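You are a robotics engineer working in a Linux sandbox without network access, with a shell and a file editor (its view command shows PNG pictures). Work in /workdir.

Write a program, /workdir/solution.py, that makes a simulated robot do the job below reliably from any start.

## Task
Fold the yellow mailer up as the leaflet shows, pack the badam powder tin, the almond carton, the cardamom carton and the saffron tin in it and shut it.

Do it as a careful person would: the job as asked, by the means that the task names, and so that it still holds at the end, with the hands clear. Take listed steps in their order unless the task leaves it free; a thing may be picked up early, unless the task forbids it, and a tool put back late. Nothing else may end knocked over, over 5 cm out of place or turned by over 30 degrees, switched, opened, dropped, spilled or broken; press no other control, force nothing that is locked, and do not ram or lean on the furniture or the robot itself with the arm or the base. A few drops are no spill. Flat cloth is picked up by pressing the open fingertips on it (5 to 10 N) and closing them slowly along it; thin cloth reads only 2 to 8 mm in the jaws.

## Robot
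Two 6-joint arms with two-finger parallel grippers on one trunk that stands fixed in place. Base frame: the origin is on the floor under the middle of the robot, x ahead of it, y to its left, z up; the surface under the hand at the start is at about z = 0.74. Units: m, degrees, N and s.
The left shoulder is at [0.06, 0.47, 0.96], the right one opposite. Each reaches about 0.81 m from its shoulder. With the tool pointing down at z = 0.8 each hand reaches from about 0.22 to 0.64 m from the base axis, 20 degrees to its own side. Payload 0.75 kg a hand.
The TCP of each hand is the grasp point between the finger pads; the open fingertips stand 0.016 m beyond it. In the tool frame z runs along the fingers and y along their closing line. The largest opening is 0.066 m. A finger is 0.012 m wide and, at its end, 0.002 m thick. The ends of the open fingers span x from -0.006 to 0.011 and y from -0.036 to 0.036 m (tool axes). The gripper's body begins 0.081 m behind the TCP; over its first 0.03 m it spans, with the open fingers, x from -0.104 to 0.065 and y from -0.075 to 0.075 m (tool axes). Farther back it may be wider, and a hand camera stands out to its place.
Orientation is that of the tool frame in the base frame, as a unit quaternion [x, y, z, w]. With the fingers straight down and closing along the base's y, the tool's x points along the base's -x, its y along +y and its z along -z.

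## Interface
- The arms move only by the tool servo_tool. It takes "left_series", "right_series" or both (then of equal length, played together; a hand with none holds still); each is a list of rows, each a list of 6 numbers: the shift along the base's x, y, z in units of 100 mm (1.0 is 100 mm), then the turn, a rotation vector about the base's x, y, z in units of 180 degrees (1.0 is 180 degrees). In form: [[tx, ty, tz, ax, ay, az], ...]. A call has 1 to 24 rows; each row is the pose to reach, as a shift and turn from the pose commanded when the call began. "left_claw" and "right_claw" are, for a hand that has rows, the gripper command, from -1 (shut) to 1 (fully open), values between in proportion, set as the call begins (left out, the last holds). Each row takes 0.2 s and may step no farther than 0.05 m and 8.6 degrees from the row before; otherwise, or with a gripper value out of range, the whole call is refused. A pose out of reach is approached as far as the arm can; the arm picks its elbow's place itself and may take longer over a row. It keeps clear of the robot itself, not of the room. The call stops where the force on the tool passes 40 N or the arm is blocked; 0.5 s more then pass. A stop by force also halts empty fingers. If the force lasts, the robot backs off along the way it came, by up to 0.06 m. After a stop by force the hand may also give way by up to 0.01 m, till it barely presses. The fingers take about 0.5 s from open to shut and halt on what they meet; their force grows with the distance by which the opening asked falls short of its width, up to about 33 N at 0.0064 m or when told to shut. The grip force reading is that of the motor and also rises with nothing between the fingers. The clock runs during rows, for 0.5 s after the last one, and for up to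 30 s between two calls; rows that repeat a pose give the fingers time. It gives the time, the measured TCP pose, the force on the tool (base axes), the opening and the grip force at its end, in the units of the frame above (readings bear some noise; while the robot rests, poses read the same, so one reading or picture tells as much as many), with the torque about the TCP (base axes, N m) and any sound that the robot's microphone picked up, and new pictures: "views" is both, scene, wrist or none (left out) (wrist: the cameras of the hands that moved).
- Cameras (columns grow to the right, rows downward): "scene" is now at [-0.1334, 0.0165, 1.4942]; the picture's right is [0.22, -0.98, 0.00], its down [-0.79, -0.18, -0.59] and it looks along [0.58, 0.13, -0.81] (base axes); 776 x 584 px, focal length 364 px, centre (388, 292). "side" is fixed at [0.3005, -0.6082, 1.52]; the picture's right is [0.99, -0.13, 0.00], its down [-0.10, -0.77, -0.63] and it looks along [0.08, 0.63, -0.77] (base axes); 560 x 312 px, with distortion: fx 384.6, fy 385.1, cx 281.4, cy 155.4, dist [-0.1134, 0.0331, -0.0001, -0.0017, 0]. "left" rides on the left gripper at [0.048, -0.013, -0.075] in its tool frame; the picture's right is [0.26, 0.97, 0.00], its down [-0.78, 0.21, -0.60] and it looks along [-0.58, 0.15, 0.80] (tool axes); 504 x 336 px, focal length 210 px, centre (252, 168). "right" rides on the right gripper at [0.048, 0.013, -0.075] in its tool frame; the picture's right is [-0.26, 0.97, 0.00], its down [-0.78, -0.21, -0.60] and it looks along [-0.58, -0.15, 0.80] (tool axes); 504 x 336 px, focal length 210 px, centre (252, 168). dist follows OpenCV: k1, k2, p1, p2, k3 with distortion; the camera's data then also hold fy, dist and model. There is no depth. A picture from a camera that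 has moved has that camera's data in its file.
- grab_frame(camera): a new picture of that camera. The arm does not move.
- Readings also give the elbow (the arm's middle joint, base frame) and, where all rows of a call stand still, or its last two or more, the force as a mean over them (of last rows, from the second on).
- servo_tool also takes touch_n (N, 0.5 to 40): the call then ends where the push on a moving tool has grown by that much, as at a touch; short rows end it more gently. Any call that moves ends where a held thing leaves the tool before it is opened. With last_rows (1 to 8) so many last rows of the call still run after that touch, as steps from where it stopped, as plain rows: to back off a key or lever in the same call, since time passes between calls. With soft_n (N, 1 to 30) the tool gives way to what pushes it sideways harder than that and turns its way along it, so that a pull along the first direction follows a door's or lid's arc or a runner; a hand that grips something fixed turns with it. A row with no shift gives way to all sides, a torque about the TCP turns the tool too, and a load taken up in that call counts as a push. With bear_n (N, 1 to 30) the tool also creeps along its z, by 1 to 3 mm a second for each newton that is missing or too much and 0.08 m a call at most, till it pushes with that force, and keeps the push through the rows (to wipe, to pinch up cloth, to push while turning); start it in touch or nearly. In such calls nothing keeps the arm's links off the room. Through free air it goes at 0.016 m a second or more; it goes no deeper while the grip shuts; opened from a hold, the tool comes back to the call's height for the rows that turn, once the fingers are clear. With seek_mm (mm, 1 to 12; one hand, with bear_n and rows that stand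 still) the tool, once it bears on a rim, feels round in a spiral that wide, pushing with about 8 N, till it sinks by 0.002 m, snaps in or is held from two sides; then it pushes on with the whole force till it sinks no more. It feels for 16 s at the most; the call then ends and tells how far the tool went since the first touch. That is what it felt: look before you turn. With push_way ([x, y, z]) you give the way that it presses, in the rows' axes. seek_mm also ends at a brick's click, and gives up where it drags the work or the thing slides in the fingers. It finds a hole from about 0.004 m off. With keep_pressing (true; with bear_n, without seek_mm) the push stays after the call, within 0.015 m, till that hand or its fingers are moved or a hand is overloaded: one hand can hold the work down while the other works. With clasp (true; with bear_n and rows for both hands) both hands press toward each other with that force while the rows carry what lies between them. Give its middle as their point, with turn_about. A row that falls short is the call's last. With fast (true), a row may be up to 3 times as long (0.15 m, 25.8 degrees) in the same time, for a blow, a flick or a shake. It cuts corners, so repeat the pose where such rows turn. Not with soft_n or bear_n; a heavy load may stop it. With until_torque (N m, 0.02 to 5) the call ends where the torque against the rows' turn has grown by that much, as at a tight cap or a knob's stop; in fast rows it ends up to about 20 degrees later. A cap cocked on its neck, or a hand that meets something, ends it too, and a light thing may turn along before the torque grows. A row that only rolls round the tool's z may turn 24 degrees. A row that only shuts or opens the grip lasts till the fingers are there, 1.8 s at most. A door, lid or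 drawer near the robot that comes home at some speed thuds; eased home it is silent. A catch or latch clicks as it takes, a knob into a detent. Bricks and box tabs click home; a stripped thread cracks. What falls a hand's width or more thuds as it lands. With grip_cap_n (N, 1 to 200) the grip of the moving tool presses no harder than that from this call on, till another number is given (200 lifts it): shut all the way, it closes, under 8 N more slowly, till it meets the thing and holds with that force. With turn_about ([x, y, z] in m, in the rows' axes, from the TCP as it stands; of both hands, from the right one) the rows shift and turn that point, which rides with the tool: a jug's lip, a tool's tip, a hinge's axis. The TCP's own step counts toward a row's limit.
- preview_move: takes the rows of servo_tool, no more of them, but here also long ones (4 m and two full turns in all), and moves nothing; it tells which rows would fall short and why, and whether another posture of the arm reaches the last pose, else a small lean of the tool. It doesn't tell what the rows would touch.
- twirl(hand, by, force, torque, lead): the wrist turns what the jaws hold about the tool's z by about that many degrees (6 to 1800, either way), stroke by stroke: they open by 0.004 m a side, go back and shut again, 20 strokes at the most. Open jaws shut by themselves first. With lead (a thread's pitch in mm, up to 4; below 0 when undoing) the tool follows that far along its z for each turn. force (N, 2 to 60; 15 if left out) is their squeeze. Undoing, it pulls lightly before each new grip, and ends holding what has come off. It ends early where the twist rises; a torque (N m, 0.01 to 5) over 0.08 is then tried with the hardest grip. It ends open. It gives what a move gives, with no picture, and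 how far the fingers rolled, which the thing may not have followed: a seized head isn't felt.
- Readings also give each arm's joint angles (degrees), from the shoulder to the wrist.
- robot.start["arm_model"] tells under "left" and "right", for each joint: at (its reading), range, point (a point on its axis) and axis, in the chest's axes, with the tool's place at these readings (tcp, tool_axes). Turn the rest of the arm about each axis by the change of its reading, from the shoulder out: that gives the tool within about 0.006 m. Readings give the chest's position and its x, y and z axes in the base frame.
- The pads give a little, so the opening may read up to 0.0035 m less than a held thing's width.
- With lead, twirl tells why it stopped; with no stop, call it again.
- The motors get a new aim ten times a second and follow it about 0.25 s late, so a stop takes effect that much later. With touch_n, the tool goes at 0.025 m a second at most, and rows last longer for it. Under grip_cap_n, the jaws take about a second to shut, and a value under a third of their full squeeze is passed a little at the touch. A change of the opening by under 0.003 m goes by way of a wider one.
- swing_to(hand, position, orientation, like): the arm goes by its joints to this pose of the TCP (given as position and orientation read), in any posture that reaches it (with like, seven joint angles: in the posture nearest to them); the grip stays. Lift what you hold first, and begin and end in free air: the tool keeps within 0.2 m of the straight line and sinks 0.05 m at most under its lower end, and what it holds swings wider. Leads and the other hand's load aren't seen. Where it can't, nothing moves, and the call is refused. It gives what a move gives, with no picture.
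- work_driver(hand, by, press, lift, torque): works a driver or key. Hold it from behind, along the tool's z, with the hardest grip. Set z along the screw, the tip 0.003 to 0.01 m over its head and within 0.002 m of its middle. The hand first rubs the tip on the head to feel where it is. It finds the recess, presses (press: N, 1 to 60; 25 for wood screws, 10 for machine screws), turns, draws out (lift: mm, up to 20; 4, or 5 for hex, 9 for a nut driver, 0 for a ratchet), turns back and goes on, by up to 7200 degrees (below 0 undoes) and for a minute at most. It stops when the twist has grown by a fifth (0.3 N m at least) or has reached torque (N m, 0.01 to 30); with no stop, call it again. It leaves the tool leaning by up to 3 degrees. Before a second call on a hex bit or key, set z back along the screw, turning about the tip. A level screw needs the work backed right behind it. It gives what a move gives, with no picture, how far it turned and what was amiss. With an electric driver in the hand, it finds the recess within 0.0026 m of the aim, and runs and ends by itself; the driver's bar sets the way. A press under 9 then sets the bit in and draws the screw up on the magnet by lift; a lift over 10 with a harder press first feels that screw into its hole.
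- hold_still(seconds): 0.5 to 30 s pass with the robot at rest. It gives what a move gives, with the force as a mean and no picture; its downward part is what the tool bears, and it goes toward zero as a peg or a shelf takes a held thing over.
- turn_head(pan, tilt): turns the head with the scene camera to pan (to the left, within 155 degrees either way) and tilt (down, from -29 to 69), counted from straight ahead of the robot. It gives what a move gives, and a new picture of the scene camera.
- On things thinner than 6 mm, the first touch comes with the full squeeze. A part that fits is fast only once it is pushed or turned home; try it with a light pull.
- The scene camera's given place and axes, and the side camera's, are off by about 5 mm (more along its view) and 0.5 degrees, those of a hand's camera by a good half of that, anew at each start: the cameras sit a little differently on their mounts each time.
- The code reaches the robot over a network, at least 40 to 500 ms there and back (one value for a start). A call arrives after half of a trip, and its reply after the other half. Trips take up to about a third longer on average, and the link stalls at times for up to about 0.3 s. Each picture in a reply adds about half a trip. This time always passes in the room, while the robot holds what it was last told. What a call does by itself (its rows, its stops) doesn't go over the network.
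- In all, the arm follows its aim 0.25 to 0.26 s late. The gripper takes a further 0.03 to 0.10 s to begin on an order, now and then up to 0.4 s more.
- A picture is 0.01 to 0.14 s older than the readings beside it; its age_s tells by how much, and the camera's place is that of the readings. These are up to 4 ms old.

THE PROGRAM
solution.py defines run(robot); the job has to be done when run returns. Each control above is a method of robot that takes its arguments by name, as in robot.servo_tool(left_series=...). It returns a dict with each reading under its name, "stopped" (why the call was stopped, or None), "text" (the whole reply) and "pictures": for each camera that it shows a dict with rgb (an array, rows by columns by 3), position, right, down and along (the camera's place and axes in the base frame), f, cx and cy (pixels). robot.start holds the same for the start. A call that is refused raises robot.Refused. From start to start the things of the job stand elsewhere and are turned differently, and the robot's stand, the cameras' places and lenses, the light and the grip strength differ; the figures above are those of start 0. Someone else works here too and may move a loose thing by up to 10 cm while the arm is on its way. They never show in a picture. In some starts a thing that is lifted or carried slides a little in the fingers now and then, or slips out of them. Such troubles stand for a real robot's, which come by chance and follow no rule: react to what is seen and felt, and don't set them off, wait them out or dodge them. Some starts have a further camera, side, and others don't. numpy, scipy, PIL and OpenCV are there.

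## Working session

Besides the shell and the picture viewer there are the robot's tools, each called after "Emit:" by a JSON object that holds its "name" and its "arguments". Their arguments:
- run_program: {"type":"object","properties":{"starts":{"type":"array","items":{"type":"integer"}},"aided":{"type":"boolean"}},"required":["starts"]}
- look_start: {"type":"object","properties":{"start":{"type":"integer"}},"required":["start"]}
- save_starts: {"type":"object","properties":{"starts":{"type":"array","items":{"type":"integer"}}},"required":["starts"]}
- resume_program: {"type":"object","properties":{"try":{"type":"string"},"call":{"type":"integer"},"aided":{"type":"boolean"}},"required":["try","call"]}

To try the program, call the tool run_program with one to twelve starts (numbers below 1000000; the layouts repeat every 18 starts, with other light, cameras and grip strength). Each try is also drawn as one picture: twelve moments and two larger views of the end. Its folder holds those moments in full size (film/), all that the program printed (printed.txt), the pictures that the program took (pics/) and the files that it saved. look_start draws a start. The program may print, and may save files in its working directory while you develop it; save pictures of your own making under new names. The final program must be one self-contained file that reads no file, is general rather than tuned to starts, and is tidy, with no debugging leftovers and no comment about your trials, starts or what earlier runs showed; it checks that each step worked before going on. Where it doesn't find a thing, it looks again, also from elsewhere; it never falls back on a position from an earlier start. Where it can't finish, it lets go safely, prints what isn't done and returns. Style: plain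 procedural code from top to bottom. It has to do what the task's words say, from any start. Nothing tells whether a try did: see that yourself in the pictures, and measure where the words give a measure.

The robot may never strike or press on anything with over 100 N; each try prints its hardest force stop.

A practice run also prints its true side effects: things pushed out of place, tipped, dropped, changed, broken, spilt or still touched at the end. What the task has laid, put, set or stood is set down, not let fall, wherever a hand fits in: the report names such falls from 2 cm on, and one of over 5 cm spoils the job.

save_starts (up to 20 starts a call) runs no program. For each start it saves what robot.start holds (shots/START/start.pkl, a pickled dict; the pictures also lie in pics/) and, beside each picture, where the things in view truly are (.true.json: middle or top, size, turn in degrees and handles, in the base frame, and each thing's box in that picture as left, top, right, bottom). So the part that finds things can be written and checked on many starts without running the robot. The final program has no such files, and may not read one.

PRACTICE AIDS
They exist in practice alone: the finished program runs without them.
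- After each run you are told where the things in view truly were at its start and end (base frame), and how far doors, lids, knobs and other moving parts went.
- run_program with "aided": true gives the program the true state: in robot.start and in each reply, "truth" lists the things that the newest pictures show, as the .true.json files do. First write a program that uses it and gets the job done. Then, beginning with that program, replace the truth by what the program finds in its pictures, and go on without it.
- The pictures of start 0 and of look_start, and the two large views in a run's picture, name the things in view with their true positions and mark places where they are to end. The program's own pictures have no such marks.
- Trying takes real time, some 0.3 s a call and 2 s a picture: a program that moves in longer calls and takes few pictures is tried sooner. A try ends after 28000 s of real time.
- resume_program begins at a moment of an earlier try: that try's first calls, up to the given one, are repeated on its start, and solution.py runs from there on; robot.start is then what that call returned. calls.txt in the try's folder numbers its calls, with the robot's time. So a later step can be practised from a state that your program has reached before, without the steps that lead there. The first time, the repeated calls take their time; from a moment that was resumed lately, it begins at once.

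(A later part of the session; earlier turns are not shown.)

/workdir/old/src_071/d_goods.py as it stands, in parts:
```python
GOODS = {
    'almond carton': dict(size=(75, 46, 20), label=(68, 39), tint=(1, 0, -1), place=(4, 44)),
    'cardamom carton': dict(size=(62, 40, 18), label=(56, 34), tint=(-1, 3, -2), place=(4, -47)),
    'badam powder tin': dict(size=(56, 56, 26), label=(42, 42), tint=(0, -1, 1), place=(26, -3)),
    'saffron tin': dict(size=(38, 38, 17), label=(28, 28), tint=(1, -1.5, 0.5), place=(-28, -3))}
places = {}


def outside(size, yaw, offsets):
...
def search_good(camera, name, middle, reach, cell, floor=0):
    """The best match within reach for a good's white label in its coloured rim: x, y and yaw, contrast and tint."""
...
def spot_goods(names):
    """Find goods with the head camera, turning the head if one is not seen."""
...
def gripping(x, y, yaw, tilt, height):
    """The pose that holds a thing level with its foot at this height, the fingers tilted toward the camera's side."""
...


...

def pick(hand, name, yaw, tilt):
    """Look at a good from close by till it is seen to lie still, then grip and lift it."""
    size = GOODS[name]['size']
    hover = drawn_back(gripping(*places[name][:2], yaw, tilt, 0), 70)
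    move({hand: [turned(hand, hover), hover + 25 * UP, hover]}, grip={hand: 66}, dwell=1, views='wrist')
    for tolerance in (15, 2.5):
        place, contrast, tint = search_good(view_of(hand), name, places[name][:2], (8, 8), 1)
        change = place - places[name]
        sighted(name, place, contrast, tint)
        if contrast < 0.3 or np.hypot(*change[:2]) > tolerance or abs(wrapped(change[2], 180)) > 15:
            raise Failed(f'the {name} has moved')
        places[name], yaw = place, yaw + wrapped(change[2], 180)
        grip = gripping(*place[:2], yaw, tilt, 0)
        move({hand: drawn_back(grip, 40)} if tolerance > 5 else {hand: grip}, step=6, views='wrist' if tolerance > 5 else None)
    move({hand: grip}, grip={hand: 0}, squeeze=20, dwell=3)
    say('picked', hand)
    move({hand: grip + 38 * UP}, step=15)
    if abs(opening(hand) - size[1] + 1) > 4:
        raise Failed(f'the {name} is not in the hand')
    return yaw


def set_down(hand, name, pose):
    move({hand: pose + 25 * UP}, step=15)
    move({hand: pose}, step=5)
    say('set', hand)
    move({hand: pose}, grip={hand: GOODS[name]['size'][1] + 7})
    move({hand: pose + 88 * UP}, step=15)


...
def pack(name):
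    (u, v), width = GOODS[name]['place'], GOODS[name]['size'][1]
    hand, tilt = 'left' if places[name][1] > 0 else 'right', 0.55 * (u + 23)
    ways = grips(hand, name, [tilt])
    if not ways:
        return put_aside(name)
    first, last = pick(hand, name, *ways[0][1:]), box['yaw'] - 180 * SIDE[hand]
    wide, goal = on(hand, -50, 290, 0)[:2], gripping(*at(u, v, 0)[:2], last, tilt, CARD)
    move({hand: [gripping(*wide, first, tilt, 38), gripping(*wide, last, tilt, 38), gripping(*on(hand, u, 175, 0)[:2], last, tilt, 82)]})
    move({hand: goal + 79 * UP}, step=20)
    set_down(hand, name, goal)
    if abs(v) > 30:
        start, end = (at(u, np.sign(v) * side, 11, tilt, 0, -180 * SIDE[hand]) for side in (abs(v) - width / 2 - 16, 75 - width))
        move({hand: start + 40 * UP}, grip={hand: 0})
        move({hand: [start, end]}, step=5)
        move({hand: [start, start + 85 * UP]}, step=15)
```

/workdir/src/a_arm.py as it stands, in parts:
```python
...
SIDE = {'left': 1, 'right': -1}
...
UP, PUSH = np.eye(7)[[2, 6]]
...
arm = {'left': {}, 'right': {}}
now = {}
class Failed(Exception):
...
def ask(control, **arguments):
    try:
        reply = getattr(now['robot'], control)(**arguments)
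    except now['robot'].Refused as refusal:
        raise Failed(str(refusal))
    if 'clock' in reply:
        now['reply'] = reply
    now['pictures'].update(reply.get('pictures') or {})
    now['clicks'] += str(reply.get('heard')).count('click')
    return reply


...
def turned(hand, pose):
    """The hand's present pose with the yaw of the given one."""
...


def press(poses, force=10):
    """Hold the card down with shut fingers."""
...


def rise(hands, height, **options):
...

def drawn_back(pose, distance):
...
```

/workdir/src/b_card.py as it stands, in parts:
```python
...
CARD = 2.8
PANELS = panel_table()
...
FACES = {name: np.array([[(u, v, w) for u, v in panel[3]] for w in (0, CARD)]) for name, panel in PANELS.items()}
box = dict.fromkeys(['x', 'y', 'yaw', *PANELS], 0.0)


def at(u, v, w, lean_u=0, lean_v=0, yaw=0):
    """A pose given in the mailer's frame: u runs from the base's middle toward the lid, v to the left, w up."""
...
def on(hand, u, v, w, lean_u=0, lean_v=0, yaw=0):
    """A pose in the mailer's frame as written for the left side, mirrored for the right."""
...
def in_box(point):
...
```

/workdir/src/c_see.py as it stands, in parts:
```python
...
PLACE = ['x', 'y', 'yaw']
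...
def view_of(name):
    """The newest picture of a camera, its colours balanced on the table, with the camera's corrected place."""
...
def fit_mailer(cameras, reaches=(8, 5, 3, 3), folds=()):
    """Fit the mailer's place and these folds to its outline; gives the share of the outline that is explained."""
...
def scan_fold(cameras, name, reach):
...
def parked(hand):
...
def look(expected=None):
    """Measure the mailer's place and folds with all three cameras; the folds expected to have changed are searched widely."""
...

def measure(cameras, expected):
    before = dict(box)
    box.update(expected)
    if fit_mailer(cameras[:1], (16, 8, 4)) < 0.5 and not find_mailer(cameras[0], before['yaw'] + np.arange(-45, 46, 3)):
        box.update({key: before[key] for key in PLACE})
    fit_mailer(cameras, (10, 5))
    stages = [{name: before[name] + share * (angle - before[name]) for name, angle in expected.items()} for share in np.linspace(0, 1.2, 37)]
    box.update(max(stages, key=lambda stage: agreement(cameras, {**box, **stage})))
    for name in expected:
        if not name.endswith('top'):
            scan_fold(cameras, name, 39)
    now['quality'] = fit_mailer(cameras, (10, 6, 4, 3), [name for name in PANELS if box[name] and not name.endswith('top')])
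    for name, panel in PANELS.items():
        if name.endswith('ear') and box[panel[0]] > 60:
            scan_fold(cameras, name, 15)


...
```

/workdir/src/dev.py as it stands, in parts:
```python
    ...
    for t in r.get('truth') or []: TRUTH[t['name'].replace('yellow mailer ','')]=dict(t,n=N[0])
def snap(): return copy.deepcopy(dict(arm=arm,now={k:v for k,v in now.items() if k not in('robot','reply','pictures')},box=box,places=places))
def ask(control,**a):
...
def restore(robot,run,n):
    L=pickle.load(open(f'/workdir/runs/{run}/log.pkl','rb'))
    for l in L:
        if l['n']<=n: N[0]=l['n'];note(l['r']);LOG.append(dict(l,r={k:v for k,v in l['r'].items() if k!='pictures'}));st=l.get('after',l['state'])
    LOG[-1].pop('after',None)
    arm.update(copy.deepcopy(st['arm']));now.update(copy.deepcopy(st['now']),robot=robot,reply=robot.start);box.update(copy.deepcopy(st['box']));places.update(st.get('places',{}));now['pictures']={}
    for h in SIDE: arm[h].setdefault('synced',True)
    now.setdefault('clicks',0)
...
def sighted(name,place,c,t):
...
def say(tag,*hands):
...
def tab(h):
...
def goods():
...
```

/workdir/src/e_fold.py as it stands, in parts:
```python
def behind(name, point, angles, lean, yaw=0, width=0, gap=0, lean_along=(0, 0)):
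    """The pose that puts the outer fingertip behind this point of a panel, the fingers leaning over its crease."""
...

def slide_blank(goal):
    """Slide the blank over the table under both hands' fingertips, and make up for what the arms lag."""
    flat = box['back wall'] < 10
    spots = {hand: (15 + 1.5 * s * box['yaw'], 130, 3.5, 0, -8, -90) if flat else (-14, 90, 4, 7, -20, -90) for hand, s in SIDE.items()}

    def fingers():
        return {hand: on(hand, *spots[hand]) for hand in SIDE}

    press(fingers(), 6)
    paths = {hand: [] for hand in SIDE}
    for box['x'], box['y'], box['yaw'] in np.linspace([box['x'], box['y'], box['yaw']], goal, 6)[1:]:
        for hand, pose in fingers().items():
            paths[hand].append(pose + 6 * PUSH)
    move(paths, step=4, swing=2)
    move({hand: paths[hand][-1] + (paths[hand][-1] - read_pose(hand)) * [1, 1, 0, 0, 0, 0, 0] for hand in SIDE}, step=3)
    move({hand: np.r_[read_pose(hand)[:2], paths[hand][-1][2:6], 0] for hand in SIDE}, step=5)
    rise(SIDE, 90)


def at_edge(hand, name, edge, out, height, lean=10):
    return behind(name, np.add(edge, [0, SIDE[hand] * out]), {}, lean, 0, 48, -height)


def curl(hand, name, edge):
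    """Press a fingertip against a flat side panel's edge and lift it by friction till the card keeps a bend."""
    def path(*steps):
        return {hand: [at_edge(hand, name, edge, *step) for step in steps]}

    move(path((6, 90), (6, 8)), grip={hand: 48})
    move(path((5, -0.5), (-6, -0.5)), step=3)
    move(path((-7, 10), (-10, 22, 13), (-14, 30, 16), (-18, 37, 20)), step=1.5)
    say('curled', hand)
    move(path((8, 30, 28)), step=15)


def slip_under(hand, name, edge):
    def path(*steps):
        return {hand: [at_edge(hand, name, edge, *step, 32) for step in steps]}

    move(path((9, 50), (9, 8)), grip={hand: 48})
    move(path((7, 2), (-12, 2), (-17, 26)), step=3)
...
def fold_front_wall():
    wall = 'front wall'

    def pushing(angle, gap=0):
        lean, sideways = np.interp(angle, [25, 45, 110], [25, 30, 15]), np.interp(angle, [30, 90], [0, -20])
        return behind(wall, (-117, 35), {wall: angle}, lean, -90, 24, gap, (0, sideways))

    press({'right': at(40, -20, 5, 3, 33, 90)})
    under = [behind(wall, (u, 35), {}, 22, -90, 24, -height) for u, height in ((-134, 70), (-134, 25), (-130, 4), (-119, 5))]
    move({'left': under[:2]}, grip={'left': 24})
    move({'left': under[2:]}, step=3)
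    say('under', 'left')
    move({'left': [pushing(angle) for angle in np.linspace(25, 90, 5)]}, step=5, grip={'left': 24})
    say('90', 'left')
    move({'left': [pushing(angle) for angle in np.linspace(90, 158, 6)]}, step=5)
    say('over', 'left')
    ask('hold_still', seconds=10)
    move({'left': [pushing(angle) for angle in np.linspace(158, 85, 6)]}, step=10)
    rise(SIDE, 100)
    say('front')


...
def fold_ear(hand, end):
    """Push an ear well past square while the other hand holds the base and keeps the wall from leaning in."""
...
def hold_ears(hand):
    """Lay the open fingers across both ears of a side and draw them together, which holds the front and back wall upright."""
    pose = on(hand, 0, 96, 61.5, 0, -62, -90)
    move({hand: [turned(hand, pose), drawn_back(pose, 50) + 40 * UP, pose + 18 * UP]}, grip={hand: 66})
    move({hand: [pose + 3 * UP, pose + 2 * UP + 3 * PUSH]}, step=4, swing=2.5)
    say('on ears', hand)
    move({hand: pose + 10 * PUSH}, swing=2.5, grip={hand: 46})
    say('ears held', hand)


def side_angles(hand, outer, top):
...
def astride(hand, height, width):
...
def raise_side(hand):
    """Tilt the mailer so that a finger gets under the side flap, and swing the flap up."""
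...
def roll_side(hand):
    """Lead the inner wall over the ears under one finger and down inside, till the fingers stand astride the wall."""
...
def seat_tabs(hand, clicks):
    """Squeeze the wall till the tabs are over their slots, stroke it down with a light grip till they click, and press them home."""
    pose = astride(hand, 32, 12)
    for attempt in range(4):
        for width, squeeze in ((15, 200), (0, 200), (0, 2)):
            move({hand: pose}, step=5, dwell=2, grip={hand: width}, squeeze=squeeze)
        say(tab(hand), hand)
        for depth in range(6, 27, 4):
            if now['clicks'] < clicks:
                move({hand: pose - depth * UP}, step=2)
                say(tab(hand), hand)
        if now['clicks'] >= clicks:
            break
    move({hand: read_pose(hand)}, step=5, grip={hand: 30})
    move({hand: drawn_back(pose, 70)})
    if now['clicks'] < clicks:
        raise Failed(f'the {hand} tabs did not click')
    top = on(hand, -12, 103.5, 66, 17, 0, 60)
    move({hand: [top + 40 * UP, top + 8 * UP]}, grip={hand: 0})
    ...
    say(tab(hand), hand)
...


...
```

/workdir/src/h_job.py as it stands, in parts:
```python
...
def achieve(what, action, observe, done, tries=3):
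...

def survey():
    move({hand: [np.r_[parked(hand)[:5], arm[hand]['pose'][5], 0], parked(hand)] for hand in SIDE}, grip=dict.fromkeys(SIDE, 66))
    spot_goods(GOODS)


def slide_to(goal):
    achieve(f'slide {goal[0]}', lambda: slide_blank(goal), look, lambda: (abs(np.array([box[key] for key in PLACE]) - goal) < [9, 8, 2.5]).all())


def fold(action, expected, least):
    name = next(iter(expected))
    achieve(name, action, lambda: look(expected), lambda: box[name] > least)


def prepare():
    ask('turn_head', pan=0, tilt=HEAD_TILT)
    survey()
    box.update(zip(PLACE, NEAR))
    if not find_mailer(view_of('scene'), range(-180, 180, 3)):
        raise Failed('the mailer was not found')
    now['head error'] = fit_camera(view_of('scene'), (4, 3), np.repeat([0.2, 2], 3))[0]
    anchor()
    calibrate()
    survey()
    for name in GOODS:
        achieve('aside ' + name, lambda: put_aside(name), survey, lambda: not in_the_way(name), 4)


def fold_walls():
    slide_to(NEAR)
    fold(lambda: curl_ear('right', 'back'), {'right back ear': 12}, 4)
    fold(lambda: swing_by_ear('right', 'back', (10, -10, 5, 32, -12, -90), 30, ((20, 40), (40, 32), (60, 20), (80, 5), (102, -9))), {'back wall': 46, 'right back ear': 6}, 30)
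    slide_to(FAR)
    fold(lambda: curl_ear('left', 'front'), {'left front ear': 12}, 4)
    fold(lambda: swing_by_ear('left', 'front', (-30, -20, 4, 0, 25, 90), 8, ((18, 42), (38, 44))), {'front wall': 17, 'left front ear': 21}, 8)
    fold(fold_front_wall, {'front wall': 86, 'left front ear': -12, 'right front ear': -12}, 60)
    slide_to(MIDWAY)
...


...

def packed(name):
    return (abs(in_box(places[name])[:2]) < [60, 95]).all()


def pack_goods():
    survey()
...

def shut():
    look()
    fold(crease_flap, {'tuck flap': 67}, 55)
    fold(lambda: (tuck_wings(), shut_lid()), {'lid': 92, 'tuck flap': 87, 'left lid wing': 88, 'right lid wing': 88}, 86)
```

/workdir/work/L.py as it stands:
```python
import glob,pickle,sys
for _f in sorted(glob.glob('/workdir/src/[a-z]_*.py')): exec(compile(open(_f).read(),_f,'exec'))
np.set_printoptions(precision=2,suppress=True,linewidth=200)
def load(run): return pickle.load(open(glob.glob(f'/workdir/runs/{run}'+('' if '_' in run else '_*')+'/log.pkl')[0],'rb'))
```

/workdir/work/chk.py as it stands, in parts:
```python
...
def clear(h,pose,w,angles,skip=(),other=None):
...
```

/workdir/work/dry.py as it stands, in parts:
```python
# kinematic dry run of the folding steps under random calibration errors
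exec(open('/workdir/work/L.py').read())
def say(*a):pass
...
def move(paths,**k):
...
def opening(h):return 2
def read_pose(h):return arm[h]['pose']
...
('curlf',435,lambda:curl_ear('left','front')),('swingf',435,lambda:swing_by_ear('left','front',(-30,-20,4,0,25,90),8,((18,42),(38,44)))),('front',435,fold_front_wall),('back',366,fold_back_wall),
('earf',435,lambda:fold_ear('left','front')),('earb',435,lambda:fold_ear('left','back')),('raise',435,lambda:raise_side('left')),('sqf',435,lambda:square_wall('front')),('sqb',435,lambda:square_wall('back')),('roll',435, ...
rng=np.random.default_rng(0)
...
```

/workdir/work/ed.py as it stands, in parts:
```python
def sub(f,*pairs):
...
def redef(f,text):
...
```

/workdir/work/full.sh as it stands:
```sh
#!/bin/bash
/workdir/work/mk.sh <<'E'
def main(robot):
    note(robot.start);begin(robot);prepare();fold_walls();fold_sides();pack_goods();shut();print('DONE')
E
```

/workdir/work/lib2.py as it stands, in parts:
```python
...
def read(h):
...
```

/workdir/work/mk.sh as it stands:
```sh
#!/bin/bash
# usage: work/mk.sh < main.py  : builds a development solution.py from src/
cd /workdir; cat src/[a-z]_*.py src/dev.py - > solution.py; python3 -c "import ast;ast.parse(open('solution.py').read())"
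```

```bash
cd /workdir && cat > work/sl.py <<'E'
exec(open('/workdir/work/L.py').read())
np.set_printoptions(precision=1)
for run in sys.argv[1:]:
  for f in sorted(glob.glob(f'/workdir/runs/{run}_*')):
    L=load(f.split('/')[-1]);prev=None;out=[]
    for i,l in enumerate(L):
        P=l['r'].get('pictures') or {}
        b=np.array([l.get('after',l['state'])['box'][k] for k in PLACE])
        if l['tag'].startswith('slide') and {'scene','left','right'}<=set(P):
            g=np.array([float(l['tag'].split()[1]),0,0]);out.append('%s>%s'%((g-prev).round().astype(int),(b-g).round().astype(int)))
        if 'scene' in P: prev=b
    print(f[-7:],' '.join(' '.join(out).replace('[ ','[').split()))
E
python3 work/sl.py 070 071
```

```text
_start0 
start10 
_start5 
_start0 [31 59 -15]>[0 -1 1] [97 3 -1]>[-4 -1 0] [-76 0 3]>[20 0 -1] [-20 0 1]>[13 -1 -1] [-13 1 1]>[4 0 0] [66 2 1]>[-3 0 0]
start10 [30 74 7]>[2 -6 0] [94 8 0]>[-2 -3 0] [-73 2 2]>[19 -1 -1] [-19 1 1]>[8 -2 -2] [63 5 3]>[-1 -1 -1]
start12 [24 -53 9]>[-1 5 -2] [97 -4 2]>[-1 1 0] [-77 -2 3]>[22 2 1] [-22 -2 -1]>[9 1 1] [61 1 -1]>[-3 -1 0]
_start3 [23 -59 18]>[2 3 -1] [95 -2 1]>[-1 -3 -1] [-75 2 2]>[16 -1 0] [-16 1 0]>[5 -1 0] [66 2 1]>[-2 0 -1]
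_start5 [20 90 30]>[4 -3 -1] [92 5 0]>[-1 -1 -1] [-92 6 5]>[20 0 -1] [-20 0 1]>[7 -2 -2] [62 3 2]>[-3 -1 0]
_start8 [-27 -22 -26]>[11 -1 5] [-11 1 -5]>[11 -2 5] [-11 2 -5]>[10 -2 4]
```

```bash
cd /workdir && cat > /tmp/e.py <<'E'
exec(open('work/ed.py').read())
sub('e_fold',("on(hand, 0, 96, 61.5, 0, -62, -90)","on(hand, 2, 96, 61.5, 7.7, -62.5, -83)"),
("behind(wall, (-117, 35), {wall: angle}, lean","behind(wall, (np.interp(angle, [60, 90], [-117, -122]), 35), {wall: angle}, lean"),
("press({'right': at(40, -20, 5, 3, 33, 90)})","press({'right': at(40, -20, 5, 3, 33, 90)}, 12)"),
("np.linspace(90, 158, 6)]}, step=5)","np.linspace(90, 158, 6)]}, step=3)"))
redef('e_fold','''
def slide_blank(goal):
    """Slide the blank over the table under both hands' fingertips, and make up for what the arms lag."""
    flat = box['back wall'] < 10
    spots = {hand: (15 + 1.5 * s * box['yaw'], 130, 3.5, 0, -8, -90) if flat else (-14, 90, 4, 7, -20, -90) for hand, s in SIDE.items()}
    paths, force = {hand: [] for hand in SIDE}, {}
    first = dict(box)
    for box['x'], box['y'], box['yaw'] in np.linspace([box[key] for key in PLACE], goal, 6):
        for hand in SIDE:
            paths[hand].append(on(hand, *spots[hand]))
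    box.update(first)
    for hand, path in paths.items():
        way = (path[-1] - path[0])[:2]
        force[hand] = (6 + 5 * max(-way[0], 0) / (np.linalg.norm(way) + 1)) * PUSH
    press({hand: paths[hand][0] for hand in SIDE}, 6)
    move({hand: np.add(paths[hand], force[hand]) for hand in SIDE}, step=4, swing=2)
    box.update(zip(PLACE, goal))
    move({hand: arm[hand]['pose'] + (arm[hand]['pose'] - read_pose(hand)) * [1, 1, 0, 0, 0, 0, 0] for hand in SIDE}, step=3)
    say('slid', *SIDE)
    move({hand: np.r_[read_pose(hand)[:2], paths[hand][-1][2:]] for hand in SIDE}, step=5)
    rise(SIDE, 90)

def seat_tabs(hand, clicks):
    """Squeeze the wall till the tabs are over their slots, stroke it down with a light grip till they click, and press them home."""
    pose = astride(hand, 32, 12)
    for width, squeeze in ((15, 200), (0, 200), (0, 2)):
        move({hand: pose}, step=5, dwell=2, grip={hand: width}, squeeze=squeeze)
    say(tab(hand), hand)
    for depth in range(6, 27, 4):
        if now['clicks'] < clicks:
            move({hand: pose - depth * UP}, step=2)
            say(tab(hand), hand)
    move({hand: read_pose(hand)}, step=5, grip={hand: 30})
    move({hand: drawn_back(pose, 70)})
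    rise(SIDE, 120)

def press_wall(hand):
    """Press a rolled wall's tabs all the way home."""
    top = on(hand, -12, 103.5, 66, 17, 0, 60)
    move({hand: [turned(hand, top), top + 60 * UP, top + 8 * UP]}, grip={hand: 0})
    move({hand: [top, top + 12 * PUSH]}, step=4, swing=2.5)
    say(tab(hand), hand)
    rise([hand], 120)
''')
sub('e_fold',("till they click, and press them home.","till they click."),("Squeeze the wall till the tabs are over their slots, stroke","Squeeze the wall till the tabs are over their slots, and stroke"))
sub('b_card',("box = dict.fromkeys(['x', 'y', 'yaw', *PANELS], 0.0)\n","box = dict.fromkeys(['x', 'y', 'yaw', *PANELS], 0.0)\nlocked = set()\n"))
sub('c_see',("""    for name in expected:
        if not name.endswith('top'):
            scan_fold(cameras, name, 39)
    now['quality'] = fit_mailer(cameras, (10, 6, 4, 3), [name for name in PANELS if box[name] and not name.endswith('top')])
    for name, panel in PANELS.items():
        if name.endswith('ear') and box[panel[0]] > 60:
""","""    for name in filter(loose, expected):
        scan_fold(cameras, name, 39)
    now['quality'] = fit_mailer(cameras, (10, 6, 4, 3), [name for name in PANELS if box[name] and loose(name)])
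    for name, panel in PANELS.items():
        if name.endswith('ear') and box[panel[0]] > 60 and loose(name):
"""),("def measure(cameras","""def loose(name):
    \"\"\"Whether a fold is worth measuring: not locked, not too narrow and not hidden inside.\"\"\"
    parent = PANELS[name][0]
    hidden = parent.endswith(('lid', 'top')) and box[parent] > 72
    return not (name in locked or name.endswith('top') or hidden)


def measure(cameras"""))
redef('h_job','''
def survey():
    move({hand: [turned(hand, parked(hand)), parked(hand)] for hand in SIDE}, grip=dict.fromkeys(SIDE, 66))
    spot_goods([name for name in GOODS if name not in packed])

def slide_to(goal):
    def within(*limits):
        return (abs(np.array([box[key] for key in PLACE]) - goal) < limits).all()

    with suppress(Failed):
        achieve(f'slide {goal[0]}', lambda: slide_blank(goal), look, lambda: within(9, 8, 2.5))
    achieve(f'slide {goal[0]}', lambda: slide_blank(goal), look, lambda: within(14, 12, 5))

def lock_side(hand):
    roll_side(hand)
    look(side_angles(hand, 90, 90))
    if box[hand + ' outer wall'] < 80:
        raise Failed(f'the {hand} wall sprang open')
    press_wall(hand)
    square = dict.fromkeys([*side_angles(hand, 90, 90), hand + ' front ear', hand + ' back ear'], 90) | {'front wall': 86, 'back wall': 86}
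    box.update(square)
    locked.update(square)

def fold_sides():
    for hand in ('right', 'left'):
        for end in ('front', 'back'):
            fold(lambda: fold_ear(hand, end), {f'{hand} {end} ear': 81}, 60)
    for hand in SIDE:
        fold(lambda: raise_side(hand), {hand + ' outer wall': 43, hand + ' wall top': 9, hand + ' inner wall': 2}, 25)
        achieve(f'{hand} wall', lambda: lock_side(hand), look, lambda: hand + ' outer wall' in locked)

def pack_goods():
    for name in GOODS:
        achieve('pack ' + name, lambda: (survey(), pack(name)), look_inside, lambda: name in packed, 4)
    goods()
''')
sub('h_job',("{hand: [turned(hand, parked(hand)), parked(hand)]","{hand: [np.r_[parked(hand)[:5], arm[hand]['pose'][5], 0], parked(hand)]"),
("def packed(name):\n    return (abs(in_box(places[name])[:2]) < [60, 95]).all()\n\n\n",""),
("'right front ear': -12}, 60)","'right front ear': -5}, 74)"),("'left front ear': -12,","'left front ear': -4,"),("def shut():\n    look()\n","def shut():\n    look()\n"))
sub('d_goods',("places = {}\n","places = {}\npacked = set()\n"))
redef('d_goods','''
def check_held(hand, name):
    if abs(opening(hand) - GOODS[name]['size'][1] + 1) > 4:
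        raise Failed(f'the {name} is not in the hand')

def look_inside():
    """Measure the mailer anew and see which goods lie in it."""
    look()
    move({'left': on('left', -25, 110, 135, 0, 0, -90)}, dwell=1, views='wrist')
    camera = view_of('left')
    packed.clear()
    for name in GOODS:
        place, contrast, tint = search_good(camera, name, (box['x'], box['y']), (20, 45), 1.5, CARD)
        sighted(name, place, contrast, tint)
        if contrast > 0.4 and tint > 0.05 and (abs(in_box(place)[:2]) < [55, 90]).all():
            places[name] = place
            packed.add(name)
''')
s=open('src/d_goods.py').read();i=s.index('def check_held');j=s.index('def look_inside');blk=s[i:j];s=s[:i]+s[j:];s=s.replace('def pick(',blk+'def pick(');open('src/d_goods.py','w').write(s)
sub('d_goods',("""    if abs(opening(hand) - size[1] + 1) > 4:
        raise Failed(f'the {name} is not in the hand')
    return yaw""","""    check_held(hand, name)
    return yaw"""),("""    size = GOODS[name]['size']
    hover""","    hover"),
("""    move({hand: pose + 25 * UP}, step=15)
    move({hand: pose}, step=5)""","""    check_held(hand, name)
    move({hand: pose + 25 * UP}, step=12)
    move({hand: pose}, step=5)"""),
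("""    move({hand: [gripping(*wide, first, tilt, 38), gripping(*wide, last, tilt, 38), gripping(*on(hand, u, 175, 0)[:2], last, tilt, 82)]})
    move({hand: goal + 79 * UP}, step=20)
""","""    clear_of_lid = on(hand, in_box(places[name])[0], 290, 0)[:2] if places[name][0] > wide[0] else wide
    move({hand: [gripping(*clear_of_lid, first, tilt, 38), gripping(*wide, first, tilt, 38), gripping(*wide, last, tilt, 38)]})
    check_held(hand, name)
    move({hand: gripping(*on(hand, u, 175, 0)[:2], last, tilt, 82)})
    move({hand: goal + 79 * UP}, step=20)
"""))
sub('dev',("box=box,places=places))","box=box,places=places,locked=locked,packed=packed))"),("now['pictures']={}","now['pictures']={};locked.update(st.get('locked',()));packed.update(st.get('packed',()))"))
E
python3 /tmp/e.py; python3 --version
work/mk.sh <<'E'
def main(robot):
    for run,n in (('071_start0',239),('071_start12',191)):
        L=pickle.load(open(f'/workdir/runs/{run}/log.pkl','rb'))
        if abs(L[n-1]['r']['clock']-robot.start['clock'])<20: break
    restore(robot,run,n);fold_sides();pack_goods();shut();print('DONE')
E
python3 - <<'E'
exec(open('/workdir/work/L.py').read())
for run,n in (('071_start0',239),('071_start12',191)): print(load(run)[n-1]['r']['clock'])
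E
```

```text
Python 3.13.15
730.1
615.0
```

```bash
cd /workdir && sed -i "s/,('sqf',435,lambda:square_wall('front')),('sqb',435,lambda:square_wall('back'))/,('top',435,lambda:press_wall('left'))/" work/dry.py && python3 work/dry.py slide front roll top && work/full.sh
```

```text
slide [91. 33. 14. 56. 71.] 0 [] [  1. -14.  90.   4.   8. -20. -89.]
front [64. 45. 14. 61. 80.] 0 [] [  1. -56.  35.  61.  19. -20. -91.]
top [ 80.  24.  45.  66. 127.] 0 [] [  1. -12. 103.  66.  17.   0.  61.]
roll [ 81. 110.   8.  59. 150.] 0 [] [  1. -22. 228.  49.  17. -24.   0.]
```

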